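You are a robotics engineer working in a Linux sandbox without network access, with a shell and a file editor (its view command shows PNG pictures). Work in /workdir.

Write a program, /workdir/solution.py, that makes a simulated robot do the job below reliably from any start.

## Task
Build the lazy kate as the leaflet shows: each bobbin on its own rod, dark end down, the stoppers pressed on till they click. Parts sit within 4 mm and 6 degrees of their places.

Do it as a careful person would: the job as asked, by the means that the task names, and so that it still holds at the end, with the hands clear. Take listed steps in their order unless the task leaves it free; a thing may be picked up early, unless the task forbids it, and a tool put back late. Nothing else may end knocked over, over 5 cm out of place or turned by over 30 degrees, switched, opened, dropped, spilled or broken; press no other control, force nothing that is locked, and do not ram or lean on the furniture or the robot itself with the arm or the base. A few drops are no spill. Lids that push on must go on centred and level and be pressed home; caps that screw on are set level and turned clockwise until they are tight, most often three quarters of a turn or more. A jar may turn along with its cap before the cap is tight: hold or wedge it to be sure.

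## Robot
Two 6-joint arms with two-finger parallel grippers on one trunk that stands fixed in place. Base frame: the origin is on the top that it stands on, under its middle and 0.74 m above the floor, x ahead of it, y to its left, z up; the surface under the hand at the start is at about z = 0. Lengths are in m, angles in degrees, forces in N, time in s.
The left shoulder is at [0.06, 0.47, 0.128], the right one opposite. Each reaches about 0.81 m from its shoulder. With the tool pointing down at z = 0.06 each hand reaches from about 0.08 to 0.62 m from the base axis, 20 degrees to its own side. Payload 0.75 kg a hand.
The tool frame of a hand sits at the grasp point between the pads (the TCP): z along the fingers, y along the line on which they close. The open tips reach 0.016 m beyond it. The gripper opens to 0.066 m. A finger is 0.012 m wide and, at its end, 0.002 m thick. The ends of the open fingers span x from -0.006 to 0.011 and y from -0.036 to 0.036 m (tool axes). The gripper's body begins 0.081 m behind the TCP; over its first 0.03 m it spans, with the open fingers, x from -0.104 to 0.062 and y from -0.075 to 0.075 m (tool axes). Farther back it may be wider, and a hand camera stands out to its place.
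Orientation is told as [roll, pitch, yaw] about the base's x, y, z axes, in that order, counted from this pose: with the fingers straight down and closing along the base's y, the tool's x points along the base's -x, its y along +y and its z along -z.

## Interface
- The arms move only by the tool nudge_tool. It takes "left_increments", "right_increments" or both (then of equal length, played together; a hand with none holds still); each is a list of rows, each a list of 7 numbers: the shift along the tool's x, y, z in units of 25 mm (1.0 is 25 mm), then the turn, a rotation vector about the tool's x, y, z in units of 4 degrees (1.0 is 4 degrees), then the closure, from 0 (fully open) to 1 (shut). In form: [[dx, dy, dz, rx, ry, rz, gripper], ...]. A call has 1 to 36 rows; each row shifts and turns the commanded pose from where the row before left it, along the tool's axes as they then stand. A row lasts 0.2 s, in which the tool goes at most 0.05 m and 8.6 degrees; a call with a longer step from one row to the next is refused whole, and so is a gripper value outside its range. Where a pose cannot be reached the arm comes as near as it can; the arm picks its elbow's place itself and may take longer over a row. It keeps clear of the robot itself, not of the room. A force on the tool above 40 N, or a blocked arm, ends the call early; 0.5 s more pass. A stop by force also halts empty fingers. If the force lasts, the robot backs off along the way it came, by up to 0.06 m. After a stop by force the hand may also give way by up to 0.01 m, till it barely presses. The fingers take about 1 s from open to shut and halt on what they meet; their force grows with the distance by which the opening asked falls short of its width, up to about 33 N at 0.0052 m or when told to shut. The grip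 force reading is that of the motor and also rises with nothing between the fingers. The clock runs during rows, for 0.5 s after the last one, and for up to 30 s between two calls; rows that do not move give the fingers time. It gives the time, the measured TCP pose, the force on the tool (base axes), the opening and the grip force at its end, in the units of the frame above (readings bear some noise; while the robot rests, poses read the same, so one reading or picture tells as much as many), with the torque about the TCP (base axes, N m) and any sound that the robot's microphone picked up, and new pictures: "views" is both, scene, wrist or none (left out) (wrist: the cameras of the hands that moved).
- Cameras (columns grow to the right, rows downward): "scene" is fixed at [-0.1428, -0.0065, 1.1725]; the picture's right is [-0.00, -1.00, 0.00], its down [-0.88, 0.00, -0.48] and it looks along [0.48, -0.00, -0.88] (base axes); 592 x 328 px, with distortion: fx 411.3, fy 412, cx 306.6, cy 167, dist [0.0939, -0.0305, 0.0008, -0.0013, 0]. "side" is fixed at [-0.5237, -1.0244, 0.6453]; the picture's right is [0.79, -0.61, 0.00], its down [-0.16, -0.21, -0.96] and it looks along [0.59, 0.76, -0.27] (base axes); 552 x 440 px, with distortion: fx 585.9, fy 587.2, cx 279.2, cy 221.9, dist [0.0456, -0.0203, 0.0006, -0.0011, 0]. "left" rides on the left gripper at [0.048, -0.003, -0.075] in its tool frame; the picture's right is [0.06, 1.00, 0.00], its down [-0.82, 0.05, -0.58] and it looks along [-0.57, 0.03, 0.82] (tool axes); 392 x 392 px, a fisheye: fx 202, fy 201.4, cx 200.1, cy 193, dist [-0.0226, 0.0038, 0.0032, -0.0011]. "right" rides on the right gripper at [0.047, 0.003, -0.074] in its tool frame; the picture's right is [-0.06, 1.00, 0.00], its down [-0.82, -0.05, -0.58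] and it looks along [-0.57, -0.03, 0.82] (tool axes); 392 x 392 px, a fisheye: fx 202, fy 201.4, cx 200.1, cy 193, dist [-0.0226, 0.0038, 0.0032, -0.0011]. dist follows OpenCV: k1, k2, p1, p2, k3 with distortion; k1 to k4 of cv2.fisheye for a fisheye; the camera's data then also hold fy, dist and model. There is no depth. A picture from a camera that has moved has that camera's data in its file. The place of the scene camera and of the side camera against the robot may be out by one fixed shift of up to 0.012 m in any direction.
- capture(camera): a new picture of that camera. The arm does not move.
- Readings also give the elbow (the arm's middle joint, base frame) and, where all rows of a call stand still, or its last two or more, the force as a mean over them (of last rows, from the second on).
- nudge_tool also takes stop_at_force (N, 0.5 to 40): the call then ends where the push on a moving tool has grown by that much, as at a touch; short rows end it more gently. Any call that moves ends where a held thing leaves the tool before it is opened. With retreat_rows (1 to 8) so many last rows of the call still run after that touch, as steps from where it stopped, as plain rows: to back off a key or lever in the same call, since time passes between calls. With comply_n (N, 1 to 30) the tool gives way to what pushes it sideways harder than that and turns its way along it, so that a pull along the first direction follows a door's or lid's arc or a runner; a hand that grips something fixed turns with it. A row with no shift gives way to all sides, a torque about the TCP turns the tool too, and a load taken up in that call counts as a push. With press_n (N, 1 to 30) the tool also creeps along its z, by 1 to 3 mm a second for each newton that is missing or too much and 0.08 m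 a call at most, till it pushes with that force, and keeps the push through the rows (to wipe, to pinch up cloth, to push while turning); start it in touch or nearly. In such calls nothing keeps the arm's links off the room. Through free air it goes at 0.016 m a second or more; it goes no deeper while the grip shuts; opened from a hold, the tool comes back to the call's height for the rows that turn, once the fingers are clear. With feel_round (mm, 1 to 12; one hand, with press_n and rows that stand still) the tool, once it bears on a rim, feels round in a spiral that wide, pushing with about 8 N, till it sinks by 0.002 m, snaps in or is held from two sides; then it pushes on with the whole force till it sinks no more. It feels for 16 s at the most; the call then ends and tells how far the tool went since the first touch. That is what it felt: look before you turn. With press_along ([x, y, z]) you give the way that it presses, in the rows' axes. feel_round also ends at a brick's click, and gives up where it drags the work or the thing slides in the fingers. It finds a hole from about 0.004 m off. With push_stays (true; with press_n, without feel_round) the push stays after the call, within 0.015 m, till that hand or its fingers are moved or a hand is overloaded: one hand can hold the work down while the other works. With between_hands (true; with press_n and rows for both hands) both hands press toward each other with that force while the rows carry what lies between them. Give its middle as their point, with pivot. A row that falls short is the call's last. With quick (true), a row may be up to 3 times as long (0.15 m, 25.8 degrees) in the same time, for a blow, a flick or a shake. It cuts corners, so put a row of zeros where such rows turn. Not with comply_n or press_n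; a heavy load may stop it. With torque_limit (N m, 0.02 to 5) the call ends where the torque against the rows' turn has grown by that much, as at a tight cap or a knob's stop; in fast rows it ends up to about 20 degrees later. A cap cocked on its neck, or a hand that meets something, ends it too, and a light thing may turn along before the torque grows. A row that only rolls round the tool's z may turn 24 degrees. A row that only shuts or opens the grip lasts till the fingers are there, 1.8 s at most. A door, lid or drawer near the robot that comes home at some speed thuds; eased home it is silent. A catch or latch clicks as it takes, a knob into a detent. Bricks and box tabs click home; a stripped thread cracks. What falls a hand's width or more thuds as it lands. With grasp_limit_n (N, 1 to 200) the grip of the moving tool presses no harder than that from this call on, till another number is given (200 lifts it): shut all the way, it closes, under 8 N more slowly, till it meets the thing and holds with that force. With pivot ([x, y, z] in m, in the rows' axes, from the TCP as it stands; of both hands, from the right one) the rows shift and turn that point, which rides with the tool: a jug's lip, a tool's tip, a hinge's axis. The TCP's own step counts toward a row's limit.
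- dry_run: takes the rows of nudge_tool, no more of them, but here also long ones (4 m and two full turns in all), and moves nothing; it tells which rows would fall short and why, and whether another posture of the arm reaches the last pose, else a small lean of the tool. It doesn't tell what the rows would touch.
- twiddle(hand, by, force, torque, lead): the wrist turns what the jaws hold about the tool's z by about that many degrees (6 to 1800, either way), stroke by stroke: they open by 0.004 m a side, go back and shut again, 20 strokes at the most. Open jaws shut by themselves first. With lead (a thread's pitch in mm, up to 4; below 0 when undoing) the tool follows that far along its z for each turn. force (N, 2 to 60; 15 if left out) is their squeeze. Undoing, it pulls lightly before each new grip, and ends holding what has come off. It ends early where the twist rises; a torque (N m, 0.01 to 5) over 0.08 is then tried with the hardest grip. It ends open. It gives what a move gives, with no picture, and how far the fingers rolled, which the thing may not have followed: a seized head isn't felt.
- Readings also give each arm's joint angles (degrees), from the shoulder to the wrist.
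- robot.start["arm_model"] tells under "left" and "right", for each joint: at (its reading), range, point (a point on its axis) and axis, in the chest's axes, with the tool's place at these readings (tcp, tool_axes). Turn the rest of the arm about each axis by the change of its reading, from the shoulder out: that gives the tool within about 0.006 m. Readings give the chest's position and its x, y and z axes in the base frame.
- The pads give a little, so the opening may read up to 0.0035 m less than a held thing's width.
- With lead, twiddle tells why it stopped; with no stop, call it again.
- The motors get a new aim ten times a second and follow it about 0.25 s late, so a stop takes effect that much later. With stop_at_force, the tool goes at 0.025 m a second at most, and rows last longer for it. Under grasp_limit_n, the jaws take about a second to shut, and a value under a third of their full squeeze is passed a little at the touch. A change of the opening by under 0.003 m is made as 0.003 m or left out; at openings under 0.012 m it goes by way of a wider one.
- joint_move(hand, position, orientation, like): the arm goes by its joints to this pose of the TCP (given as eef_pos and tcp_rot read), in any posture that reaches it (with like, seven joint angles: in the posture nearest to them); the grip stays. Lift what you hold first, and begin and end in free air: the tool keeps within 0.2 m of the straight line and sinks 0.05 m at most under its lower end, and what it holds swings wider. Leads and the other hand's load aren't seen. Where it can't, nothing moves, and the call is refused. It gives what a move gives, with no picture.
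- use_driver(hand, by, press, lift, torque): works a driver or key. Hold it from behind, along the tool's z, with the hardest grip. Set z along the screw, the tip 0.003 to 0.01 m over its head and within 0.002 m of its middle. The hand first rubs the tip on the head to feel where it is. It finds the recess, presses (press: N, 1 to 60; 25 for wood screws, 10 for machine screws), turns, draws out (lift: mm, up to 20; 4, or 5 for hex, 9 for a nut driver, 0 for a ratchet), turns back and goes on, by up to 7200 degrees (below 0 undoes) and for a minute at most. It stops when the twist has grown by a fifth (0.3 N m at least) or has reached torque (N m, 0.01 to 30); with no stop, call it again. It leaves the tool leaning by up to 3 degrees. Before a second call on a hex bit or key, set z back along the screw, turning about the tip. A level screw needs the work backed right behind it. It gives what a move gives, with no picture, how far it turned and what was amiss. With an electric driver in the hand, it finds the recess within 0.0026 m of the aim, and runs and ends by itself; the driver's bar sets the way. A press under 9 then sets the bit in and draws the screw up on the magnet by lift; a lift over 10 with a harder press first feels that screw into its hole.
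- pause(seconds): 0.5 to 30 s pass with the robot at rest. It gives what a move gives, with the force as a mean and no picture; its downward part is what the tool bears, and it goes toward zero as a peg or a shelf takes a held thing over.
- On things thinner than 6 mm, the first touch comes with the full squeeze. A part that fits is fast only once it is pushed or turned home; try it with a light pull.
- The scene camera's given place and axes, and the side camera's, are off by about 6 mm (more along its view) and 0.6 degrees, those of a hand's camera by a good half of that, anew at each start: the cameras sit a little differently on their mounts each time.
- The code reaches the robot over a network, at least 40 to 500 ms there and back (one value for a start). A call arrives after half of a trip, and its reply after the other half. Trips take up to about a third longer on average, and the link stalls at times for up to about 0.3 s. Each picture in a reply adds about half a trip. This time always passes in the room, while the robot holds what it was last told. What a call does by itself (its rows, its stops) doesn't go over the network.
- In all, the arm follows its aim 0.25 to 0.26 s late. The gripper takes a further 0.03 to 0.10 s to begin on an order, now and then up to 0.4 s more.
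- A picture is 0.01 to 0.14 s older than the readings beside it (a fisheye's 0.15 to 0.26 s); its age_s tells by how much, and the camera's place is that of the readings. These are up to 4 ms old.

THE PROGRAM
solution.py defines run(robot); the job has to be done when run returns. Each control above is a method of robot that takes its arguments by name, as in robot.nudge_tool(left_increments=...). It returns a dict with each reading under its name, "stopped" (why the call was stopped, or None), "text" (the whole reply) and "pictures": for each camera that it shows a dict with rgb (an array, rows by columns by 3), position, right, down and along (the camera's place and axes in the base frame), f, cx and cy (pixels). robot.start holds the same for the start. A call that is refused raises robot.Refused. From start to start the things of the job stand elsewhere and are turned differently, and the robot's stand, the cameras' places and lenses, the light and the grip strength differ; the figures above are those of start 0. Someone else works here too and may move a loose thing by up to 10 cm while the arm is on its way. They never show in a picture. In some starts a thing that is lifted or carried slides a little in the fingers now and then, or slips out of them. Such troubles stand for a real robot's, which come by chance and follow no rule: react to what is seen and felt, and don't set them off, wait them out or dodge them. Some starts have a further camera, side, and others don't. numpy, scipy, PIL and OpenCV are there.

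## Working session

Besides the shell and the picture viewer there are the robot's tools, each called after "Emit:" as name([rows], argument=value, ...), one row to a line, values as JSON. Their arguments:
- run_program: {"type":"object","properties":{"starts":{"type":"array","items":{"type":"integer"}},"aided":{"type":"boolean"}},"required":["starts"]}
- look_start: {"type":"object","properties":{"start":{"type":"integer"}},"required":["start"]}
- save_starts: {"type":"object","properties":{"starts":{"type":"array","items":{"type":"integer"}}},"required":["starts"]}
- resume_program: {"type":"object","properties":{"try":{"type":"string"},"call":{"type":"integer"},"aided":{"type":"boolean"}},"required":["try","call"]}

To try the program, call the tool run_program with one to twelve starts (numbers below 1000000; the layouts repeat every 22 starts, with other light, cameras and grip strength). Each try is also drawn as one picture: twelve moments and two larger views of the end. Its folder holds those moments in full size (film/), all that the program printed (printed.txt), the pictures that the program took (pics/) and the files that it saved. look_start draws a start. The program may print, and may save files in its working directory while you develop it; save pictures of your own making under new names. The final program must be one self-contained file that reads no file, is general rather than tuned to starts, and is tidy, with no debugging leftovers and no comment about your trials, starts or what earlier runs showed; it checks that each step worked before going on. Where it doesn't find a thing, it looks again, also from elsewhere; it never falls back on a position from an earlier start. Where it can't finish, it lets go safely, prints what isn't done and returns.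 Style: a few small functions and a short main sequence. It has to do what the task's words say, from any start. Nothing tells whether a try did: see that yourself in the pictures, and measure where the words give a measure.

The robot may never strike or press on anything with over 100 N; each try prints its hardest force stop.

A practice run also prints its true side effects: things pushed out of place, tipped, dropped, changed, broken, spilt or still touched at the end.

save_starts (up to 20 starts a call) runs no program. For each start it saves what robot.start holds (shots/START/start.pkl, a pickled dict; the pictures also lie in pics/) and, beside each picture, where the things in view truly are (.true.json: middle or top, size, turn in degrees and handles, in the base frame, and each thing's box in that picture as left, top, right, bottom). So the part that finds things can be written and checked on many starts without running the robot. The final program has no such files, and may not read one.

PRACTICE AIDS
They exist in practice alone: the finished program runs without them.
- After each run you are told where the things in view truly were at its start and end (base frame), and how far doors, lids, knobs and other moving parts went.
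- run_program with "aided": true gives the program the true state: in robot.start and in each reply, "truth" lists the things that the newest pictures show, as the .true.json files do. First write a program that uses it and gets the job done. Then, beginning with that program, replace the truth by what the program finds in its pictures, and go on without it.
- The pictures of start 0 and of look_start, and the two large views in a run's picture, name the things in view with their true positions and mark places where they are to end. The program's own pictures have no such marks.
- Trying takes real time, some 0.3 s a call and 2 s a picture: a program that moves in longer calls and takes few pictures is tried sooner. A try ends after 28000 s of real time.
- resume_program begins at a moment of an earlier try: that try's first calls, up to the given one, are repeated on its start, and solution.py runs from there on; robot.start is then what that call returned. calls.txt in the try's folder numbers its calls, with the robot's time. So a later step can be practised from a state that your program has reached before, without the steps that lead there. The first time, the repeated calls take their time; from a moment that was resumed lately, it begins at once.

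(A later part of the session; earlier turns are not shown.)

```bash
cd /workdir; sed -n 1,520p kate.py
```

```text
"""Build the lazy kate in the leaflet's order: rods, felt pads, bobbins, stoppers.

Outline models of the parts are fitted to the pictures. That tells where the parts are and, by
the board, where the soft arms truly are. One hand works while the other watches from the side.
Shapes are given in mm, everything else is in m, rad and N unless it says otherwise.
"""
import contextlib
import functools
import itertools

import cv2
import numpy as np
from numpy.linalg import inv, norm
from scipy import ndimage
from scipy.spatial.transform import Rotation

MM, DEG = 1e-3, np.pi / 180
X, Y, UP = np.eye(3)
RANDOM = np.random.default_rng(0)


class Trouble(Exception):
    """A step did not work."""


# ---------------------------------------------------------------- geometry

def unit(v):
    return v / np.maximum(norm(v, axis=-1, keepdims=True), 1e-12)


def frame(position=(0, 0, 0), axes=np.eye(3)):
    pose = np.zeros(np.broadcast_shapes(np.shape(position)[:-1], np.shape(axes)[:-2]) + (4, 4))
    pose[..., :3, :3], pose[..., :3, 3], pose[..., 3, 3] = axes, position, 1
    return pose


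def spin(axis, angle):
    return twist(np.multiply.outer(angle, np.r_[0, 0, 0, axis]))


def twist(step):
    """The pose that a shift and a rotation vector lead to."""
    turn = Rotation.from_rotvec(step[..., 3:].reshape(-1, 3)).as_matrix()
    return frame(step[..., :3], turn.reshape(step.shape[:-1] + (3, 3)))


def untwist(pose):
    return np.r_[pose[:3, 3], Rotation.from_matrix(pose[:3, :3]).as_rotvec()]


def apply(pose, points):
    return points @ np.swapaxes(pose[..., :3, :3], -1, -2) + pose[..., None, :3, 3]


def raised(pose, height):
    return frame(np.multiply.outer(height, UP)) @ pose


def grid(*ranges):
    return np.stack(np.meshgrid(*[np.arange(*limits) for limits in ranges]), -1)


def heading(vector):
    return np.arctan2(vector[1], vector[0])


def lean(pose):
    return np.arccos(np.clip(pose[2, 2], -1, 1))


TURNS = spin(UP, np.arange(0, 360, 10) * DEG)
RING = TURNS[::3, :3, 0]


# ---------------------------------------------------------------- shapes

# Colours as logarithms of brightness, red over green and green over blue, and how far each may be off.
COLOURS = {"mat": (-.7, -.22, .1, .5, .08, .06), "pine": (-.3, .1, .23, .35, .06, .06),
           "walnut": (-.85, .28, .26, .35, .08, .08), "beech": (-.45, .17, .32, .4, .07, .08),
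           "dark": (-1.3, .23, .29, .35, .12, .11), "cherry": (-1, .4, .42, .55, .1, .13),
           "felt": (-.55, 0, .03, .45, .05, .05), "shaded felt": (-1.15, .04, .08, .4, .05, .07),
           "grey": (-.5, .06, .16, .45, .05, .06), "steel": (-.75, .04, .1, .5, .08, .1), "brass": (-1.15, .36, .9, .5, .15, .22),
           "orange": (-1.05, .56, .64, .45, .14, .2), "teal": (-1.2, -.62, .07, .45, .22, .08)}


class Shape:
    """Edges and colours to look for in pictures, and solids that block sight and motion."""

    def __init__(self):
        self.edges = np.zeros((0, 6))
        self.skin = np.zeros((0, 4))
        self.spots = np.zeros((0, 8))
        self.solids = []

    def line(self, start, end, count):
        start, way = np.array(start) * MM, np.subtract(end, start) * MM
        points = start + way * (np.arange(count)[:, None] + .5) / count
        self.edges = np.vstack([self.edges, np.c_[points, np.tile(way / count, (count, 1))]])
        return self

    def ring(self, radius, z, y=0):
        count = int(np.clip(2.2 * radius, 14, 50))
        angle = (np.arange(count) + .5) * 2 * np.pi / count
        out = np.c_[np.cos(angle), np.sin(angle), 0 * angle]
        points = (radius * out + (0, y, z)) * MM
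        self.edges = np.vstack([self.edges, np.c_[points, np.cross(UP, out) * 2 * np.pi * radius * MM / count]])
        return self

    def wall(self, profile, step):
        """A turned surface through these (radius, z) points; its outline depends on the view."""
        for start, end in zip(np.array(profile), np.array(profile[1:])):
            count = max(1, int(norm(end - start) / step))
            points = start + (end - start) * (np.arange(count)[:, None] + .5) / count
            self.skin = np.vstack([self.skin, np.c_[points, np.tile((end - start) / count, (count, 1))] * MM])
        return self

    def spot(self, colour, points, normals, weight):
        """Spots of a colour. With a weight below zero they lie just outside, where it must not show."""
        points, normals = np.broadcast_arrays(np.multiply(points, MM), normals)
        label = np.tile((list(COLOURS).index(colour), weight / len(points)), (len(points), 1))
        self.spots = np.vstack([self.spots, np.c_[points, normals, label]])
        return self

    def band(self, colour, radius, heights, weight, facing=0):
        """Rings of spots that face outward, up (1) or down (-1)."""
        angle = np.arange(8 * len(heights)) * np.pi / 4 + np.repeat(np.arange(len(heights)), 8)
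        out = np.c_[np.cos(angle), np.sin(angle), 0 * angle]
        return self.spot(colour, radius * out + np.repeat(heights, 8)[:, None] * UP, facing * UP if facing else out, weight)

    def chief(self):
        """The spots that have the colour which was given first."""
        return self.spots[(self.spots[:, 6] == self.spots[0, 6]) & (self.spots[:, 7] > 0)]

    def heart(self):
        return frame(UP * self.chief()[:, 2].mean())

    def block(self, x, y, z, step=0):
        low, high = np.array([x, y, z], float).T
        self.solids.append(((low + high) / 2 * MM, (high - low) / 2 * MM, False))
        for corner, axis in itertools.product(itertools.product(x, y, z), range(3)):
            if step and corner[axis] == low[axis]:
                length = high[axis] - low[axis]
                self.line(corner, corner + np.eye(3)[axis] * length, max(1, int(length / step)))
        return self

    def drum(self, radius, bottom, top, x=0, y=0):
        half = np.array([radius, radius, (top - bottom) / 2])
        self.solids.append((np.array([x, y, (top + bottom) / 2]) * MM, half * MM, True))
        return self

    def outline(self, eye):
        """Middles and lengthwise spans of the pieces of all edges, as seen from the eye."""
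        r, z, dr, dz = self.skin.T
        cosine = (dz * r - dr * (z - eye[2])) / (dz * norm(eye[:2]) + 1e-15)
        seen = np.abs(cosine) < .97
        angle = heading(eye) + np.arccos(cosine[seen]) * [[1], [-1]]
        r, z, dr, dz = self.skin[seen].T
        c, s = np.cos(angle), np.sin(angle)
        rim = np.stack(np.broadcast_arrays(r * c, r * s, z, dr * c, dr * s, dz), -1)
        return np.hsplit(np.vstack([self.edges, rim.reshape(-1, 6)]), 2)

    def hides(self, eye, points):
        hidden, way = np.zeros(len(points), bool), points - eye + 1e-12
        for middle, half, is_round in self.solids:
            start, half = eye - middle, half - .4 * MM
            near, far = np.sort([(-half - start) / way, (half - start) / way], 0)
            near, far = near.max(1), far.min(1)
            if is_round:
                a, b = (way[:, :2] ** 2).sum(1), way[:, :2] @ start[:2]
                root = np.sqrt(np.maximum(b * b - a * (start[:2] @ start[:2] - half[0] ** 2), 0))
                near, far = np.maximum(near, (-b - root) / a), np.minimum(far, (root - b) / a)
            hidden |= (near < np.minimum(far, 1)) & (far > 0)
        return hidden

    def top(self, points):
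        """How high the solids reach at these places."""
        return np.max([(middle[2] + half[2]) * (np.abs(points - middle) < half)[..., :2].all(-1)
                       for middle, half, _ in self.solids], 0)

    def distance(self, points):
        nearest = np.full(points.shape[:-1], np.inf)
        for middle, half, is_round in self.solids:
            x, y, z = np.moveaxis(np.abs(points - middle), -1, 0)
            out = np.array([np.hypot(x, y) - half[0], z - half[2]] if is_round
                           else [x - half[0], y - half[1], z - half[2]])
            outside = np.sqrt((np.maximum(out, 0) ** 2).sum(0))
            nearest = np.minimum(nearest, outside + np.minimum(out.max(0), 0))
        return nearest


class Body:
    """A shape at a place, which is counted from the body or arm that carries it."""

    def __init__(self, shape, place, carrier=None):
        self.shape, self.place, self.carrier = shape, place, carrier

    def pose(self):
        return self.carrier.pose() @ self.place if self.carrier else self.place

    def put(self, pose, carrier=None):
        self.place, self.carrier = inv(carrier.pose()) @ pose if carrier else pose, carrier

    def shift(self, step):
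        self.place = self.place @ twist(step)


def finger_edges(width):
    shape = Shape()
    for side, (start, end, count) in itertools.product((-1, 1), [
            ((-.8, 0, 15.8), (8.9, 0, 15.8), 6), ((-.8, 0, 15.8), (-24.6, 6.5, -50), 24),
            ((8.9, 2.4, 15.8), (18, 22.3, -30), 20), ((7.9, 4.5, -28), (11, 6.2, -44), 8),
            ((11.2, 7.5, -55.6), (19.2, 7.5, -55.6), 6)]):
        shape.line(*[(x, side * (width / 2 + y), z) for x, y, z in (start, end)], count)
    return shape


def board_shape():
    shape = Shape().block((-115, 115), (-335, 335), (0, 9), 8).block((23, 57), (167, 313), (9, 31), 6)
    for end in np.array([[-1], [1]]):
        shape.block((-30, 30), sorted(end * (130.5, 138.5)), (9, 20.7), 10)
        for side in ((-53.5, -45.5), (45.5, 53.5)):
            shape.block(side, sorted(end * (80, 120)), (9, 20.7), 10)
    for y in STANDS:
        shape.drum(9, 9, 17, -50, y).spot("felt", [(-62, y, 25), (-38, y, 25)], UP, .1)
    along = np.linspace(-1, 1, 20)
    shape.spot("walnut", list(itertools.product((-33, 0, 33), 120 * along, [39])), UP, 1)
    shape.spot("pine", list(itertools.product((-105, -80, 100), 325 * along, [9])), UP, 1)
    return shape.spot("mat", [*itertools.product([-128], 325 * along, [0]), *itertools.product(105 * along, (-348, 348), [0])], UP, 1)


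def bobbin_shape(yarn):
    return (Shape().ring(27.8, .5).ring(28, 13).ring(27.6, 94.5).ring(28, 100).ring(4.5, 100)
            .wall([(21, 15), (22.7, 25), (23.4, 54), (22.8, 80), (21.3, 93)], 3)
            .drum(28, 0, 13).drum(21, 13, 95).drum(22.8, 25, 80).drum(28, 94.5, 100)
            .band(yarn, 23, (22, 38, 54, 70), 2.4).band(yarn, 33, (30, 50, 70), -1.5).band("dark", 28, (4, 9), 1)
            .band("dark", 19, [0], .4, -1).band("beech", 20, [100], .4, 1).band("beech", 28, [97], .3))


# Places along the board: the base's holes with the yarn that the leaflet shows there, and the rods' and pads' holders.
YARNS, SOCKETS, STANDS = {0: "grey", -85: "teal", 85: "orange"}, (185, 240, 295), (170, 238, 306)
BOARD = board_shape()
BASE = Shape().block((-45, 45), (-130, 130), (9, 39), 5).ring(5.9, 39, 85).ring(5.9, 39).ring(5.9, 39, -85)
ROD = (Shape().ring(5.2, .4).ring(5.9, 19).ring(2.6, 149.6).wall([(5.7, 2), (5.7, 19)], 2)
       .wall([(3.9, 22), (3.9, 148)], 4).drum(5.7, .4, 19).drum(4, 19, 149)
       .band("brass", 4, (5, 14), 1).band("steel", 2, range(28, 150, 23), 2.4).band("steel", 10, (40, 85, 130), -2))
PAD = (Shape().ring(20, 0).ring(20, 8).ring(4.6, 8).wall([(20, 0), (20, 8)], 3).drum(20, 0, 8)
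       .band("felt", 10, [8], .4, 1).band("felt", 16, (8, 8), .7, 1).band("shaded felt", 19, (4, 4), 1)
       .band("felt", 14, (0, 0), 1.1, -1).band("felt", 27, (4, 4), -2))
STOPPER = (Shape().ring(10.3, .7).ring(3.7, .7).ring(9, 25.6).drum(10.3, .7, 21.5).drum(9, .7, 25.6).drum(12.4, 2.6, 21.5)
           .wall([(10.3, .7), (12.5, 2.6), (12.8, 13), (12.2, 21.5), (9, 25.6)], 1.7)
           .band("cherry", 11, (5, 13, 21), 2).band("cherry", 19, (8, 18), -2)
           .band("cherry", 7, [26], .6, 1).band("cherry", 7, [0], .6, -1))


# ---------------------------------------------------------------- fitting shapes to pictures

def sample(image, pixels, mode=cv2.INTER_LINEAR):
    flat = np.asarray(pixels, np.float32).reshape(-1, 2)
    table = np.resize(flat, (len(flat) // 1000 + 1, 1000, 2))
    values = cv2.remap(image, table, None, mode).reshape((-1,) + image.shape[2:])
    return values[:len(flat)].reshape(pixels.shape[:-1] + image.shape[2:])


class Camera(Body):
    """One picture with its lens and its place."""

    def __init__(self, picture, gains=1):
        axes = Rotation.from_matrix(np.transpose([picture[k] for k in ("right", "down", "along")]))
        super().__init__(None, frame(picture["position"], axes.as_matrix()))
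        self.focal = np.array([picture["f"], picture.get("fy", picture["f"])])
        self.middle = np.array([picture["cx"], picture["cy"]])
        self.dist = np.array(picture.get("dist", np.zeros(5)), float)
        self.fisheye = picture.get("model") == "fisheye"
        self.rgb = np.float32(np.minimum(np.asarray(picture["rgb"]) / 255 * gains, 1))
        self.lab = cv2.GaussianBlur(cv2.cvtColor(self.rgb, cv2.COLOR_RGB2Lab), (0, 0), .6)
        rows, columns = np.indices(self.rgb.shape[:2])
        self.depth = np.pad(np.full_like(rows[4:, 4:], 9, np.float32), 2)
        if self.fisheye:
            self.depth[np.hypot(columns - self.middle[0], rows - self.middle[1]) > 208] = 0

    def mask_black(self):
        """Leave out the robot, known by its colour."""
        black = (self.lab[..., 0] < 27) & (norm(self.lab[..., 1:], axis=2) < 6)
        brush = np.ones((7, 7))
        self.depth[cv2.dilate(cv2.morphologyEx(black.astype(np.uint8), cv2.MORPH_OPEN, brush), brush) > 0] = 0
        return self

    def mask(self, outline, depth=0):
        """Leave out what lies behind an outline that is given in the camera's own frame."""
        corners = [np.rint(self.pixels(outline)).astype(np.int32)]
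        inside = cv2.polylines(cv2.fillPoly(np.zeros_like(self.depth), corners, 1), corners, True, 1, 3) > 0
        self.depth[inside] = np.minimum(self.depth[inside], depth)

    def mask_balls(self, centres, radii):
        for centre, radius in zip(apply(inv(self.pose()), centres), radii):
            if centre[2] > radius > 0:
                across = unit(np.cross(centre, X))
                self.mask(centre + radius * RING[:, :2] @ [across, np.cross(unit(centre), across)], norm(centre))

    def colours(self):
        red, green, blue = np.log(cv2.GaussianBlur(self.rgb, (0, 0), .5) + .04).transpose(2, 0, 1)
        return np.dstack([(red + green + blue) / 3, red - green, green - blue])

    def likeness(self):
        """How like each of the known colours each pixel is."""
        return np.dstack([np.exp(-.35 * (((self.colours - known[:3]) / known[3:]) ** 2).sum(2))
                          for known in np.float32(list(COLOURS.values()))])

    def pixels(self, points):
        """Where points that are given in the camera's own frame show."""
        k = self.dist
        if self.fisheye:
            radius = norm(points[..., :2], axis=-1, keepdims=True) + 1e-12
            angle = np.arctan2(radius, points[..., 2:])
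            bent = angle * np.polyval([*k[3::-1], 1], np.minimum(angle ** 2, 1.7))
            return points[..., :2] / radius * bent * self.focal + self.middle
        flat = points[..., :2] / np.maximum(points[..., 2:], 1e-3)
        square = np.minimum((flat ** 2).sum(-1, keepdims=True), 2)
        bent = flat * (np.polyval([k[4], k[1], k[0], 1], square) + 2 * flat @ k[[3, 2], None])
        return (bent + square * k[[3, 2]]) * self.focal + self.middle

    def sees(self, points, scene):
        """The pixels of points of the room, and which of them are in plain sight."""
        pose = self.pose()
        local = apply(inv(pose), points)
        pixels = self.pixels(local)
        seen = sample(self.depth, pixels, cv2.INTER_NEAREST) > norm(local, axis=-1)
        for body in scene:
            into = inv(body.pose())
            seen[seen] = ~body.shape.hides((into @ pose)[:3, 3], apply(into, points[seen]))
        return pixels, seen

    def edges_near(self, pixels, normals, reach):
        """Offsets and strengths of the sharpest edges across each of these pixels."""
        offsets = np.arange(-reach - 2, reach + 2.1, .5)
        across = pixels[:, None] + normals[:, None] * offsets[:, None]
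        along = normals[:, None, ::-1] * (-1.5, 1.5)
        a, b, c = (sample(self.lab, across + k * along) * np.float32([1, 1.3, 1.3]) for k in (-1, 0, 1))
        slope = norm(ndimage.gaussian_filter1d(a + b + c, 1.2, axis=1, order=1), axis=2) * 2 / 3
        left, middle, right = slope[:, :-2], slope[:, 1:-1], slope[:, 2:]
        at = offsets[1:-1] + .25 * (left - right) / np.minimum(left - 2 * middle + right, -1e-6)
        sharp = np.maximum(slope - norm(c - a, axis=2) / 3, 0) * (sample(self.depth, across, cv2.INTER_NEAREST) > 0)
        sharp = sharp[:, 1:-1] * ((middle > left) & (middle >= right))
        best = np.argsort(-sharp, 1)[:, :max(3, int(reach * .6))]
        sharp = np.take_along_axis(sharp, best, 1) ** 2
        return np.float32([np.take_along_axis(at, best, 1), sharp / (sharp + 2.5 ** 2)])


def white_balance(picture):
    """Gains for red, green and blue that give the mat, which covers much of the table, its known colour."""
    camera = Camera(picture).mask_black()
    pixels, seen = camera.sees(grid((0, .48, .01), (-.7, .7, .01), (0, 1)).reshape(-1, 3), [])
    colours = sample(camera.colours, pixels[seen])
    greenish = colours[colours[:, 1] < np.percentile(colours[:, 1], 3) + .15]
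    _, red, blue = np.median(greenish, 0) - COLOURS["mat"][:3]
    return np.exp([-red, 0, blue])


class Freedom:
    """How a body or an arm may differ from what is believed, and how far a fit has moved it."""

    def __init__(self, thing, spread):
        spread = np.asarray(spread, float)
        self.thing, self.spread = thing, spread if spread.ndim == 2 else np.diag(spread)[:, spread > 0]
        self.taken = np.zeros(self.spread.shape[1])
        self.doubt = np.eye(len(self.taken))

    def take(self, step):
        self.taken += step
        self.thing.shift(self.spread @ step)


def loose(body, across, along, tilt, turn=0):
    """Freedom in mm and degrees across and along the body's own z."""
    return Freedom(body, [across * MM, across * MM, along * MM, tilt * DEG, tilt * DEG, turn * DEG])


def motions(bodies, freedoms):
    """How each body moves in the room for a unit of each freedom."""
    back, columns = inv([body.pose() for body in bodies]), []
    for freedom in freedoms:
        for step in np.eye(len(freedom.taken)) * 1e-3:
            freedom.take(step)
            moved = np.array([body.pose() for body in bodies]) @ back * 1e3
            freedom.take(-step)
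            columns.append(moved[:, [0, 1, 2, 2, 0, 1], [3, 3, 3, 1, 2, 0]])
    return dict(zip(bodies, np.stack(columns, -1)))


def evidence(camera, bodies, scene, moves, reach):
    """For each model edge in sight: the picture's edges near it, and how the freedoms move it."""
    pose, parts = camera.pose(), []
    for body in bodies:
        at = body.pose()
        points, tangents = body.shape.outline((inv(at) @ pose)[:3, 3])
        parts.append((apply(at, points), tangents @ at[:3, :3].T, np.tile(moves[body], (len(points), 1, 1))))
    points, tangents, move = (np.concatenate(column) for column in zip(*parts))
    pixels, seen = camera.sees(points, scene)
    points, pixels, move = points[seen], pixels[seen], move[seen] - moves[camera]
    slopes = (camera.pixels(apply(inv(pose), points[:, None] + 1e-5 * np.eye(3))) - pixels[:, None]) * 1e5
    spans = np.einsum("nk,nkp->np", tangents[seen], slopes)
    normals = unit(spans)[:, ::-1] * (1, -1)
    pull = np.einsum("nkp,np->nk", slopes, normals)
    effect = np.einsum("nk,nkf->nf", np.c_[pull, np.cross(points, pull)], move)
    apart = np.diff(np.cumsum(np.minimum(norm(spans, axis=1) / 2, 1)).astype(int), prepend=0) > 0
    return (*camera.edges_near(pixels[apart], normals[apart], reach), effect[apart])


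def fit(cameras, bodies, scene, freedoms, reaches=(12, 3, 2), guesses=40):
    """Use the freedoms to lay the bodies' edges on the pictures' edges, within so many pixels.

    Returns how many edge points are in sight and what share of them lies on an edge.
    """
    cuts = np.cumsum([0] + [len(freedom.taken) for freedom in freedoms])
    for reach in reaches:
        moves = motions([*cameras, *bodies], freedoms)
        found = [evidence(camera, bodies, scene, moves, reach) for camera in cameras]
        at, strength, effect = (np.vstack(column) for column in zip(*found))
        if not len(at):
            return 0, 0
        taken = np.concatenate([freedom.taken for freedom in freedoms])
        steps = RANDOM.normal(size=(guesses + 1, len(taken))) * np.linspace(0, 2.5, guesses + 1)[:, None]
        coarsest = np.maximum(np.resize([.05, .3, .15] if guesses else .25, guesses + 1) * reach, .8)
        for blur in np.geomspace(coarsest, max(reach / 25, .6), 10 if guesses else 5)[..., None]:
            miss = at - (steps @ effect.T)[..., None].astype(np.float32)
            vote = strength * np.exp(miss * miss * np.float32(-.5 / blur[..., None] ** 2))
            total = vote.sum(2) + .15
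            trust = .3 / total / blur ** 2
            stiffness = (effect.T * (vote.sum(2) * trust)[:, None]) @ effect + np.eye(len(taken))
            push = ((vote * miss).sum(2) * trust) @ effect - taken - steps
            steps = steps + np.linalg.solve(stiffness, push[..., None])[..., 0]
        best = (.3 * np.log(total).sum(1) - .5 * ((taken + steps) ** 2).sum(1)).argmax()
        doubt, guesses = inv(stiffness[best]), 0
        for freedom, a, b in zip(freedoms, cuts, cuts[1:]):
            freedom.take(steps[best, a:b])
            freedom.doubt = doubt[a:b, a:b]
    return len(at), (strength * (np.abs(miss[best]) < 1)).max(1).mean()


def resemblance(cameras, spots, poses, scene=()):
    """How well the pictures' colours speak for a shape's spots at each pose, and how much of them is in sight."""
    points = apply(poses, spots[:, :3])
    normals, (colour, weight) = spots[:, 3:6] @ poses[:, :3, :3].transpose(0, 2, 1), spots[:, 6:].T
    score = sight = 0
    for camera in cameras:
        way = camera.pose()[:3, 3] - points
        facing = (unit(way) * normals).sum(2)
        pixels, seen = camera.sees(points, scene)
        column, row = np.rint(pixels * seen[..., None]).astype(int).transpose(2, 0, 1)
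        like = camera.likeness[row, column, colour.astype(int)]
        share = seen * weight * np.minimum(camera.focal[0] / norm(way, axis=2) / 1000, 1)
        inside, outside = share * (weight > 0) * np.maximum(facing, 0), share * (weight < 0) * (np.abs(facing) < .4)
        score, sight = score + (inside * (like - .3) + outside * like).sum(1), sight + inside.sum(1)
    return score, sight


# ---------------------------------------------------------------- arms

UPPER, FORE, HAND, OPEN = .3059, .3, .2, .066
FLANGE = np.array([[0., 0, 1], [0, 1, 0], [-1, 0, 0]])
DOWN = np.diag([-1., 1, -1])
LIMITS = np.array([[-170, -175, 22, -165, 12, -168], [170, -14, 150, 165, 120, 168]]) * DEG
FRICTION = np.array([.15, .6, .33, .15, .15, .15]) * DEG
SAG = np.array([0, -.85, -.43, 0, -.1, 0]) * DEG
STIFFNESS = np.array([110, 250, 280, 80, 85, 30])
OFFSET = np.array([2, 1.5, 1.5, 4, 2.5, 2.5]) * DEG
PLAY = np.array([.4, .3, .4, .7, .7, .7]) * DEG
STAND = np.array([12, 12]) * MM
FINGERTIP = np.array([8.9, 0, 15.8]) * MM
FINGER = np.array([(-28, 7, -80), (-26, 6.7, -54), (-.8, 0, 15.8), (8.9, 0, 15.8), (8.9, 2.4, 15.8), (19, 23, -32),
                   (19, 50, -35), (18, 90, -70), (0, 50, -80)]) * MM
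RAIL = np.array([(20, -75, -110), (20, -75, -71), (20, 75, -71), (20, 75, -110)]) * MM
# Balls that fill a finger and the hand: x, y, z, radius and the room that each needs.
FINGER_BALLS = np.array([(.7, 1, 13, 0, 1), (7.4, 1, 13, 0, 1), (3, 5, 2, 5, 3), (-5, 8, -12, 6, 4), (8, 9, -12, 7, 4),
                         (-9, 12, -30, 9, 6), (9, 13, -30, 10, 6), (-13, 14, -52, 13, 8), (8, 14, -52, 13, 8)]) * MM
HAND_BALLS = np.array([*[(0, y, -90, 28, 10) for y in (-50, -25, 0, 25, 50)], (48, 0, -87, 18, 8),
                       *[(x, y, -77, 13, 10) for x in (-15, 15) for y in (-63, 63)],
                       (-55, 0, -111, 28, 10), (-84, 0, -111, 28, 10), (-84, 0, -135, 28, 10),
                       (0, 0, -130, 42, 12), (0, 0, -165, 42, 12)]) * MM


def eased(count):
    share = np.arange(1, count + 1) / count
    return share * share * (3 - 2 * share)


class Arm:
    """An arm whose joints lag behind their aims, and whose true place differs from its readings.

    The error is learnt from pictures: a lasting offset and some play for each joint, and a shift of the shoulder.
    """

    def __init__(self, robot, hand):
        self.robot, self.hand, self.closure, self.load, self.clicks = robot, hand, 0., None, 0
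        self.shoulder = np.add(robot.start["chest position"], robot.start["arm_model"][hand]["point"][1])
        self.side = np.sign(self.shoulder[1])
        self.error, self.spread = np.zeros(14), np.diag(np.r_[OFFSET, PLAY, STAND] ** 2)
        self.motors, self.known = None, (None, None)
        self.note(robot.start)
        self.gains = white_balance(robot.start["pictures"][hand])
        self.mount = self.find_mount(Camera(robot.start["pictures"][hand]))
        self.take_aim()

    def find_mount(self, camera):
        """Where the camera sits on the hand, by the fingers in its picture."""
        camera.place = inv(self.forward(self.motors)) @ camera.place
        fingers = Body(finger_edges(self.width / MM), frame())
        fit([camera], [fingers], [], [loose(camera, 3, 5, .3, .3)], (26, 6, 2, 2))
        return camera.place

    def stand(self):
        return frame([*self.error[12:], 0])

    def links(self, joints):
        """The poses of the six links, each at its own joint, and of the tool."""
        c, s = np.cos(joints), np.sin(joints)
        pose, poses = self.stand() @ frame(self.shoulder), []
```

```bash
cd /workdir; sed -n 520,1000p kate.py
```

```text
        pose, poses = self.stand() @ frame(self.shoulder), []
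        for i, (a, b, length) in enumerate([(0, 1, 0), (2, 0, 0), (2, 0, UPPER), (1, 2, FORE), (2, 0, 0), (1, 2, 0)]):
            step = frame(np.broadcast_to(X * length, joints.shape[:-1] + (3,)))
            step[..., a, a] = step[..., b, b] = c[..., i]
            step[..., b, a], step[..., a, b] = s[..., i], -s[..., i]
            pose = pose @ step
            poses.append(pose)
        return poses + [pose @ frame(X * HAND, FLANGE)]

    def forward(self, joints):
        return self.links(joints)[-1]

    def inverse(self, pose):
        wrist = pose[..., :3, 3] - HAND * pose[..., :3, 2] - self.shoulder - self.stand()[:3, 3]
        far, waist = norm(wrist, axis=-1), np.arctan2(wrist[..., 1], wrist[..., 0])
        elbow = np.arccos(np.clip((far ** 2 - UPPER ** 2 - FORE ** 2) / (2 * UPPER * FORE), -1, 1))
        pitch = -np.arcsin(wrist[..., 2] / far) - np.arctan2(FORE * np.sin(elbow), UPPER + FORE * np.cos(elbow))
        rest = (spin(Y, -pitch - elbow) @ spin(UP, -waist) @ pose)[..., :3, :3] @ FLANGE.T
        return np.stack([waist, pitch, elbow, np.arctan2(rest[..., 1, 0], -rest[..., 2, 0]),
                         np.arccos(np.clip(rest[..., 0, 0], -1, 1)), np.arctan2(rest[..., 0, 1], rest[..., 0, 2])], -1)

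    def joints(self):
        return self.motors + self.error[:6] + self.error[6:12]

    def pose(self):
        key = self.error.tobytes() + self.motors.tobytes()
        if self.known[0] != key:
            self.known = key, self.forward(self.joints())
        return self.known[1]

    def shift(self, step):
        self.error = self.error + step

    def balls(self, joints, width, carried=False):
        """Centres, radii and needed room of balls that fill the arm, its hand and what it carries."""
        finger = FINGER_BALLS + (0, width / 2, 0, 0, 0)
        balls = [finger, finger * (1, -1, 1, 1, 1), HAND_BALLS]
        if carried and self.load:
            points = apply(self.load.place, self.load.shape.outline(X)[0][::4])
            balls.append(np.c_[points, np.tile((0, 4 * MM), (len(points), 1))])
        balls, links = np.vstack(balls), self.links(joints)
        forearm = np.linspace(0, FORE, 7)[:, None] * X
        centres = np.concatenate([apply(links[-1], balls[:, :3]), apply(links[2], forearm)], -2)
        return centres, np.r_[balls[:, 3], [45 * MM] * 7], np.r_[balls[:, 4], [15 * MM] * 7]

    def body(self, joints):
        shape = Shape()
        for (x, y, z), radius, _ in zip(*(column / MM for column in self.balls(joints, self.width))):
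            shape.drum(radius, z - radius, z + radius, x, y)
        return Body(shape, frame())

    def note(self, reply):
        """Take in the readings. What was learnt about the play fades as the joints turn."""
        axes = Rotation.from_euler("xyz", reply[self.hand + "_tcp_rot"], degrees=True).as_matrix()
        motors = self.inverse(self.stand() @ frame(reply[self.hand + "_eef_pos"], axes @ DOWN))
        if self.motors is not None:
            kept = np.exp(-np.abs(motors - self.motors) / (3 * DEG))
            fade = np.r_[np.ones(6), kept, 1, 1]
            self.error = self.error * fade
            self.spread = self.spread * np.outer(fade, fade) + np.diag(
                np.r_[(1 - kept) * (.08 * DEG) ** 2, (1 - kept ** 2) * PLAY ** 2 + (.03 * DEG) ** 2, (STAND / 60) ** 2])
        self.reply, self.motors, self.width = reply, motors, reply[self.hand + "_grip_width"]
        self.force = np.array(reply[self.hand + "_wrist_force"])
        self.clicks += any(sound in str(reply.get("heard")) for sound in ("snap", "click"))

    def take_aim(self):
        """Make the commanded pose known: command the pose that holds the arm where it is."""
        self.lag, self.trend = SAG, np.zeros(6)
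        self.aim = inv(self.stand()) @ self.forward(self.motors + SAG)
        angles = Rotation.from_matrix(self.aim[:3, :3] @ DOWN).as_euler("xyz", degrees=True)
        try:
            self.note(self.robot.joint_move(hand=self.hand, position=self.aim[:3, 3].tolist(),
                                            orientation=angles.tolist(), like=self.reply[self.hand + "_joint angles"]))
        except self.robot.Refused:
            pass

    def line(self, start, goal, pace=25 * MM):
        """Joint angles, one set for each row, along a straight line between two poses."""
        way = np.r_[goal[:3, 3] - start[:3, 3], untwist(inv(start) @ goal)[3:]]
        count = int(1.5 * max(norm(way[:3]) / pace, norm(way[3:]) / (4 * DEG))) + 2
        share = eased(count)[:, None]
        return self.inverse(frame(share * way[:3]) @ start @ twist(share * way * [0, 0, 0, 1, 1, 1]))

    def swing(self, start, goal):
        """The same, straight between two sets of joint angles."""
        poses = self.forward(np.linspace(start, goal, 9))
        steps = np.array([untwist(step) for step in inv(poses[:-1]) @ poses[1:]])
        count = int(12 * max(norm(steps[:, :3], axis=1).max() / (30 * MM), norm(steps[:, 3:], axis=1).max() / (5.5 * DEG))) + 2
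        return start + eased(count)[:, None] * (goal - start)

    def yielding(self, force, point):
        """How far the joints give when the tool pushes with this force at this point."""
        links = np.array(self.links(self.joints())[:6])
        axes = links[np.arange(6), :3, [2, 1, 1, 0, 1, 0]]
        return np.cross(axes, point - links[:, :3, 3]) @ force / STIFFNESS

    def follow(self, path, give=0, **options):
        """Go through these joint angles. In touch with something, give is aimed beyond them."""
        here, rows = self.joints(), []
        for last, joints, beyond in zip([here, *path], path, give + 0 * path):
            self.trend = np.clip(self.trend + (joints - last) / (.1 * DEG), -1, 1)
            self.meant = joints - self.error[:6] - self.error[6:12] * np.exp(-np.abs(joints - here) / (3 * DEG))
            aim = inv(self.stand()) @ self.forward(self.meant + self.lag + self.trend * FRICTION + beyond)
            step = untwist(inv(self.aim) @ aim)
            parts = int(max(norm(step[:3]) / (48 * MM), norm(step[3:]) / (8.3 * DEG))) + 1
            rows += [[*(step[:3] / (25 * MM * parts)).tolist(), *(step[3:] / (4 * DEG * parts)).tolist(), self.closure]] * parts
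            self.aim = self.aim @ np.linalg.matrix_power(twist(step / parts), parts)
        self.send(rows, **options)

    def learn_lag(self, gain=.9):
        """After a move through free air: aim so much farther as the joints fell short."""
        self.lag = SAG + np.clip(self.lag - SAG + gain * (self.meant - self.motors), -DEG, DEG)

    def send(self, rows, **options):
        for first in range(0, len(rows), 36):
            self.note(self.robot.nudge_tool(**{self.hand + "_increments": rows[first:first + 36]}, **options))
            if self.reply["stopped"]:
                reason = self.reply["stopped"]
                self.take_aim()
                raise Trouble(f"the {self.hand} arm was stopped: {reason}")

    def move(self, goal, pace=15 * MM, give=0):
        self.follow(self.line(self.pose(), goal, pace), give)

    def run_in(self, goal, back):
        """Come at the goal from a way back, with each joint turning the same way as ever, which is repeatable."""
        away = frame(back) @ goal
        way = self.inverse(away) - self.inverse(goal)
        turning = self.inverse(away) + np.where(way < -.05 * DEG, -1, 1) * np.maximum(np.abs(way) / 2, DEG)
        start = frame(back / 2) @ self.pose()
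        self.follow(np.vstack([self.line(self.pose(), start), self.swing(self.inverse(start), turning),
                               np.linspace(turning, self.inverse(away), 5), self.line(away, goal, 4 * MM)]))

    def grip(self, width, **options):
        self.closure = float(np.clip(1 - width / OPEN, 0, 1))
        self.send([[0] * 6 + [self.closure]], **options)

    def camera(self):
        self.send([[0] * 6 + [self.closure]], views="wrist")
        return self.view(self.reply["pictures"][self.hand])

    def view(self, picture):
        camera = Camera(picture, self.gains)
        camera.place, camera.carrier = self.mount, self
        finger = FINGER + Y * self.width / 2
        for corners in (finger, finger * (1, -1, 1), RAIL):
            camera.mask(apply(inv(self.mount), np.linspace(corners, np.roll(corners, -1, 0), 20, axis=1).reshape(-1, 3)))
        return camera


# ---------------------------------------------------------------- parts

def tool(position, azimuth, tilt):
    """The tool's pose when it points down, tilted toward the azimuth."""
    return frame(position) @ spin(UP, azimuth * DEG) @ spin(Y, -tilt * DEG) @ frame(axes=DOWN)


def backed(pose, distance):
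    return pose @ frame(np.multiply.outer(distance, -UP))


class Kind:
    """What parts of one kind share: their size, how they are gripped and how far they go in.

    Holds are (height on the part, depth in the fingers); drops are the heights from which
    it may be let slide home. The first hold, tilt and drop are the ones to prefer.
    """

    def __init__(self, height, width, opening, squeeze, holds, tilts, depth, drops):
        self.squeeze, self.drops, self.tall = squeeze, np.array(drops) * MM, height > 50
        self.height, self.width, self.opening, self.depth = np.array([height, width, opening, depth]) * MM
        self.grips, self.costs = [], []
        for (rank, (z, depth)), tilt in itertools.product(enumerate(holds), tilts):
            z = z if abs(tilt) <= 90 else height - z
            self.grips.append(tool(z * MM * UP, 0, tilt) @ frame(np.array([-3.3, 0, -depth]) * MM))
            self.costs.append(.4 * rank + min(abs(tilt - tilts[0]) / 60, 1))
        self.grips, self.costs = np.array(self.grips), np.array(self.costs)


RODS = Kind(150, 8, 30, 200, [(55, 4), (75, 12)], [45, 55, 90, -45, -55], 22, [2])
PADS = Kind(8, 40, 58, 6, [(4.5, 9), (5.5, 13)], [50, 55, 45, 35, 20], 128, [12, 30, 55, 90])
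BOBBINS = Kind(100, 46.5, 66, 200, [(55, 3)], [45, 55, 35, 90, -45, -55, 125, 135, -125, -135], 120, [2, 25])
STOPPERS = Kind(26, 25, 46, 200, [(14, 8), (15, 11)], [40, 30, 50, 20, 90, -40, -50, 130, 140, -130, -140], 12, [1])


class Part(Body):
    """A part of the kit. Its place is None while it is not known."""

    def __init__(self, name, kind, shape, place=None, carrier=None):
        super().__init__(shape, place, carrier)
        self.name, self.kind, self.holders = name, kind, [place] if carrier else []
        self.seat, self.clicked, self.failures, self.votes = None, False, 0, np.zeros(18)

    def forget(self):
        if self.seat:
            self.seat.part = None
        self.place = self.carrier = self.seat = None
        self.votes *= 0

    def middle(self):
        return (self.pose() @ frame(UP * self.kind.height / 2))[:3, 3]

    def freedom(self, scale=1):
        """How it may have moved: between the fingers, in its hole, or where it stands."""
        if isinstance(self.carrier, Arm):
            x, y, z = self.place[:3, :3]
            tilt = 1 if self.kind.tall else min(.35 + .3 * self.failures, 1) / scale
            shifts, turns = [2 * x, .4 * y / scale, 2 * z], [2 * tilt * y, tilt * unit(np.cross(y, UP))]
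            pivot = inv(self.place)[:3, 3]
        elif self.kind is RODS and self.carrier:
            shifts, turns, pivot = np.diag([.5, .5, .5]), [1.5 * X, 1.5 * Y], 10 * MM * UP
        else:
            axes, tilt = self.pose()[:3, :3], 1.2 if self.kind.tall else .4
            shifts, turns, pivot = axes * [[2], [2], [.4]], axes * [[tilt], [tilt], [2]], UP * self.kind.height / 2
        shifts, turns = np.array(shifts) * MM, np.array(turns) * DEG
        return Freedom(self, scale * np.block([[shifts, 0 * shifts], [np.cross(pivot, turns), turns]]).T)


class Seat:
    """Where one of these parts goes: into a hole of the base, or over the top of the rod in that hole."""

    def __init__(self, parts, base, y, hole=None):
        self.parts, self.kind, self.base, self.y, self.hole, self.part = parts, parts[0].kind, base, y, hole, None
        self.name = f"the {('middle', 'left', 'right')[np.sign(y)]} {parts[0].name}"

    def host(self):
        return self.hole.part if self.hole else self.base

    def plumb(self, height):
        """The pose of a part whose lower end is so high above the mouth, with the rod quite upright."""
        mouth = 39 * MM + (RODS.height - RODS.depth if self.hole else 0)
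        return self.base.pose() @ raised(frame((0, self.y * MM, mouth)), height)

    def pose(self, height):
        """The same with the rod as it stands."""
        rod = self.hole and self.hole.part
        return rod.pose() @ raised(frame(UP * RODS.height), height) if rod else self.plumb(height)

    def home(self):
        return self.pose(-self.kind.depth)

    def offset(self, part):
        """Where the part's lower end is, counted from the mouth."""
        return (inv(self.pose(0)) @ part.pose())[:3, 3]

    def take(self, part):
        self.part, part.seat = part, self

    def done(self):
        return self.part is not None and (self.part.clicked or self.kind is not STOPPERS)


# ---------------------------------------------------------------- the workplace

FURNITURE = (Shape().block((133, 265), (-257, 257), (304, 625)).block((180, 230), (-900, 900), (0, 305))
             .block((160, 180), (208, 230), (0, 305)).block((160, 180), (-230, -208), (0, 305))
             .block((-130, 120), (-795, -465), (0, 55)).block((-130, 120), (495, 830), (0, 65))
             .block((-900, 900), (-1200, 1200), (-100, 0)))
MAST = Shape().drum(55, 0, 55).drum(25, 0, 600)
COLUMNS = Shape().drum(28, 39, 147).drum(4, 39, 167, 0, -85).drum(4, 39, 167).drum(4, 39, 167, 0, 85)


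class Workplace:
    """What is known about the room, and how the arms move in it without touching anything."""

    def __init__(self, robot):
        self.robot, self.least, self.ready = robot, 1., False
        self.gains = white_balance(robot.start["pictures"]["scene"])
        self.arms = [Arm(robot, "left"), Arm(robot, "right")]
        self.board = Body(BOARD, frame())
        self.base = Body(BASE, frame(), self.board)
        self.columns = Body(COLUMNS, frame(), self.base)
        self.furniture, self.mast = Body(FURNITURE, frame(), self.board), Body(MAST, frame())
        self.fixtures = [self.board, self.base, self.furniture, self.mast]
        rods = [Part("rod", RODS, ROD, frame(np.array([40, y, 13]) * MM), self.board) for y in SOCKETS]
        pads = [Part("felt pad", PADS, PAD, frame(np.array([-50, y, 17]) * MM), self.board) for y in STANDS]
        bobbins = [Part(colour + " bobbin", BOBBINS, bobbin_shape(colour)) for colour in YARNS.values()]
        stoppers = [Part("stopper", STOPPERS, STOPPER) for _ in YARNS]
        self.kit = rods + pads + bobbins + stoppers
        holes = {y: Seat(rods, self.base, y) for y in sorted(YARNS)}
        self.steps = [list(holes.values()),
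                      [Seat(pads, self.base, y, hole) for y, hole in holes.items()],
                      [Seat([bobbin], self.base, y, holes[y]) for y, bobbin in zip(YARNS, bobbins)],
                      [Seat(stoppers, self.base, y, hole) for y, hole in holes.items()]]

    def open_seats(self):
        """What is left to do in the first step of the leaflet that is not finished."""
        return next(filter(None, ([seat for seat in step if not seat.done()] for step in self.steps)), [])

    def parts(self):
        return [part for part in self.kit if part.place is not None]

    def lost(self):
        return [part for part in self.kit if part.place is None]

    def scene(self, *without):
        return [body for body in self.fixtures + self.parts() if body not in without]

    def clicks(self):
        return sum(arm.clicks for arm in self.arms)

    def other(self, arm):
        return self.arms[arm is self.arms[0]]

    def room(self, arm, joints, width, bodies, spare=0, carried=False):
        """The least clearance of the arm, from these bodies and from its joints' stops; 1 is just enough."""
        room = np.minimum(joints - LIMITS[0], LIMITS[1] - joints).min(-1) / (4 * DEG)
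        reached = room > 0
        centres, radii, needs = arm.balls(joints[reached], width, carried)
        gaps = np.min([body.shape.distance(apply(inv(body.pose()), centres)) for body in bodies], 0)
        gaps -= radii + (spare + 0 * room)[reached][:, None]
        room[reached] = np.minimum(room[reached], (gaps / needs).min(-1))
        return room

    def travel(self, arm, goal):
        """Go to a pose by the shortest of many routes that keeps clear of everything."""
        start, end = arm.joints(), arm.inverse(goal)
        bodies = self.scene(arm.load) + [self.other(arm).body(self.other(arm).joints())]
        width = max(arm.width, OPEN * (1 - arm.closure))
        ends = np.array([arm.pose(), goal])
        needed = min(1, self.room(arm, np.array([start, end]), width, bodies, 0, True).min() - .1)
        shifts = RANDOM.uniform((-.12, -.1, 0), (.04, .1, .24), (300, 2, 3)) * np.linspace(0, 1, 300)[:, None, None] ** .5
        vias = arm.inverse(frame(shifts) @ ends)
        routes = [[start, end]] + [[start, *via, end] for via in vias]
        routes.sort(key=lambda route: norm(np.diff(route, axis=0) * (3, 3, 2, 1, 1, 1), axis=1).sum())
        for spare, route in itertools.product((25 * MM, 8 * MM), routes):
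            path = np.vstack([np.linspace(a, b, 4 + int(norm(b - a) / (1.5 * DEG))) for a, b in zip(route, route[1:])])
            away = norm(arm.forward(path)[:, None, :3, 3] - ends[:, :3, 3], axis=2).min(1)
            if self.room(arm, path, width, bodies, np.clip(away / 4 - 3 * MM, 0, spare), True).min() >= needed:
                arm.lag = SAG
                return arm.follow(np.vstack([arm.swing(a, b) for a, b in zip(route, route[1:])]))
        raise Trouble(f"the {arm.hand} arm finds no free way")

    def park(self, arm):
        goal = tool((.25, .38 * arm.side, .27), -55 * arm.side, 20)
        if norm(arm.pose()[:3, 3] - goal[:3, 3]) > .04:
            arm.closure = arm.closure if arm.load else 0.
            self.travel(arm, goal)

    def watch(self, arm, worker, tools, points):
        """Bring the free hand to where it sees these points across the view of the working hand."""
        target, sight = points.mean(0), (tools[0] @ worker.mount)[:3, 3]
        poses = np.array([tool(target, azimuth, tilt) @ frame(-distance * arm.mount[:3, 2]) for azimuth, tilt, distance
                          in itertools.product(range(-150, 151, 10), (20, 30), (.1, .13, .17, .21, .26))])
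        hands = [worker.body(joints) for joints in worker.inverse(tools)]
        poses = poses[self.room(arm, arm.inverse(poses), OPEN, self.scene(worker.load) + hands, 12 * MM) >= 1]
        eyes = (poses @ arm.mount)[:, :3, 3]
        across = np.abs(np.cross(unit((eyes - target) * (1, 1, 0)), unit((sight - target) * (1, 1, 0)))[:, 2])
        merit = across / norm(eyes - target, axis=1)
        blocking = [body for body in self.scene(worker.load) if body.shape.distance(apply(inv(body.pose()), points)).min() > 2 * MM]
        for i in np.argsort(-merit)[:40]:
            hidden = [body.shape.hides(apply(inv(body.pose()), eyes[i:i + 1])[0], apply(inv(body.pose()), points))
                      for body in blocking + hands[:1]]
            merit[i] *= 1.05 - np.any(hidden, 0).mean()
        if len(poses):
            arm.closure = 0.
            self.travel(arm, poses[merit.argmax()])

    def orient(self, arm, camera, marks):
        """Find the hand's place by its picture, distrusting what was learnt if that fits clearly better."""
        camera.mask_balls(*self.other(arm).balls(self.other(arm).joints(), self.other(arm).width)[:2])
        error, results = arm.error, []
        for distrust in (0, 1):
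            arm.error = error
            freedom = Freedom(arm, np.linalg.cholesky(arm.spread + distrust * np.diag(np.r_[0 * OFFSET, 2 * PLAY, STAND / 6] ** 2)))
            count, match = fit([camera], marks, self.scene(), [freedom], (20 + 12 * distrust, 6, 3), 45)
            results.append((match - distrust * (.06 + 12 / (count + 1)), freedom, arm.error))
        _, freedom, arm.error = max(results, key=lambda result: result[0])
        return freedom

    def trace(self, part, cameras, scale):
        """Follow a part from where it was believed to be."""
        freedom = part.freedom(scale)
        fit(cameras, [part], self.scene(), [freedom], (int(6 + 7 * scale), 3))
        own = [camera for camera in cameras if camera.carrier is part.carrier]
        if own and agreement(self, part, own) < .5:
            find_in_hand(self, part, cameras)
            return part.freedom()
        return freedom

    def look(self, arms, *parts, scale=1):
        """Take pictures with these hands; learn where the hands are and where these parts are."""
        cameras, scene = [arm.camera() for arm in arms], self.scene()
        marks = [body for body in scene if not isinstance(body.carrier, Arm)]
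        of_arms = [self.orient(arm, camera, marks) for arm, camera in zip(arms, cameras)]
        of_parts = [self.trace(part, cameras, scale) for part in parts if part is not self.base]
        fit(cameras, [body for body in scene if body in marks or body in parts], scene,
            [*of_arms, *of_parts, loose(self.base, .2, 0, 0, .1)], (3, 2), 0)
        for arm, camera, freedom in zip(arms, cameras, of_arms):
            arm.spread = freedom.spread @ freedom.doubt @ freedom.spread.T
            camera.put(camera.pose())
        self.mast.place = np.mean([arm.stand() for arm in self.arms], 0)
        return cameras


# ---------------------------------------------------------------- finding things

# Places, azimuths and tilts from which the left hand searches; the right one takes their mirror images.
LOOKOUTS = [((.2, .17, .24), -75, 20), ((.3, .26, .24), -5, 10), ((.17, .08, .2), -30, 15), ((.16, .3, .24), -100, 5),
            ((.33, .4, .22), 0, 0)]


def find_board(place, picture):
    """Lay the board, and with it all that is fixed around it, where the scene picture shows it."""
    camera = Camera(picture, place.gains).mask_black()
    x, y, turn = grid((.15, .5, .012), (-.25, .3, .012), (-.3, .31, .05)).reshape(-1, 3).T
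    poses, mount, results = frame(np.c_[x, y, 0 * x]) @ spin(UP, turn), camera.place, []
    scores = resemblance([camera], BOARD.spots, poses)[0]
    for _ in range(8):
        best = scores.argmax()
        place.board.place, camera.place = poses[best], mount
        scores[np.hypot(x - x[best], y - y[best]) < .025] = -np.inf
        freedoms = [loose(place.board, 12, 0, 0, 2.5), loose(camera, 2, 8, .2, .2)]
        results.append((fit([camera], place.scene(), place.scene(), freedoms, (10, 4, 2), 60)[1], place.board.place))
    match, place.board.place = max(results, key=lambda result: result[0])
    return match > .58


def overview(place):
    camera = Camera(place.robot.capture(camera="scene")["pictures"]["scene"], place.gains).mask_black()
    fit([camera], place.scene(), place.scene(), [loose(camera, 8, 10, .7, .7)], (10, 3, 2))
    return camera


def floor_under(place, points):
    return np.max([body.shape.top(apply(inv(body.pose()), points)) for body in (place.board, place.base)], 0)


def at_rest(place, shape, poses):
    """These poses, lowered or raised till the shape rests on what lies below."""
    points = apply(poses, shape.outline(X)[0][::3])
    return frame((floor_under(place, points) - points[..., 2]).max(1)[:, None] * UP) @ poses


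def lying(count):
    return spin(UP, np.linspace(0, 2 * np.pi, count, False)) @ spin(Y, np.pi / 2)


def postures(shape, count):
    """Standing, upside down and lying in so many directions, with the heart of the shape at the origin."""
    return np.array([np.eye(4), spin(Y, np.pi), *lying(count)]) @ inv(shape.heart())


STOPPER_POSTURES = postures(STOPPER, 16)


def peaks(spots, votes, count, width):
    """The spots with the most votes, but not too many in one place."""
    for _ in range(count):
        best = votes.argmax()
        yield spots[best]
        votes[norm(spots - spots[best], axis=1) < max(width, 20 * MM)] *= .85
        votes[best] = -1


def likely_poses(place, part, cameras):
    """The part standing, upside down and lying, wherever it seems to stand or its chief colour stands out."""
    colour, width = int(part.shape.spots[0, 6]), part.kind.width
    step, others = np.clip(width / 4, 3 * MM, 10 * MM), [other for other in place.parts() if other is not part]
    floor = apply(place.board.pose(), grid((-.34, .2, step), (-.56, .56, step), (0, 1))[:, :, 0])
    floor[..., 2] = floor_under(place, floor)
    spots, votes = floor + UP * min(width, part.kind.height) * .55, 0
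    for camera in cameras:
        pixels, seen = camera.sees(spots, [place.base] + others)
        like = sample(camera.likeness[..., colour].copy(), pixels) * seen
        votes = votes + ndimage.gaussian_filter(like, .8) - .8 * ndimage.uniform_filter(like, int(3 * width / step))
    spots = spots.reshape(-1, 3)
    chosen = list(peaks(spots, votes.ravel(), 90, width))
    if part.kind is BOBBINS:
        chosen += peaks(spots, resemblance(cameras, part.shape.spots, frame(floor.reshape(-1, 3)))[0] + .3, 20, width)
    poses = frame(np.array(chosen)[:, None]) @ postures(part.shape, int(12 + 330 * part.kind.height))
    return at_rest(place, part.shape, poses.reshape(-1, 4, 4))


def gap(bodies, points):
    return np.min([body.shape.distance(apply(inv(body.pose()), points)) for body in bodies], 0)


def shows(place, part, cameras):
    """How like its chief colour the pictures are where the part should be, and how much of that is in sight."""
    (score,), (sight,) = resemblance(cameras, part.shape.chief(), part.pose()[None], place.scene(part))
```

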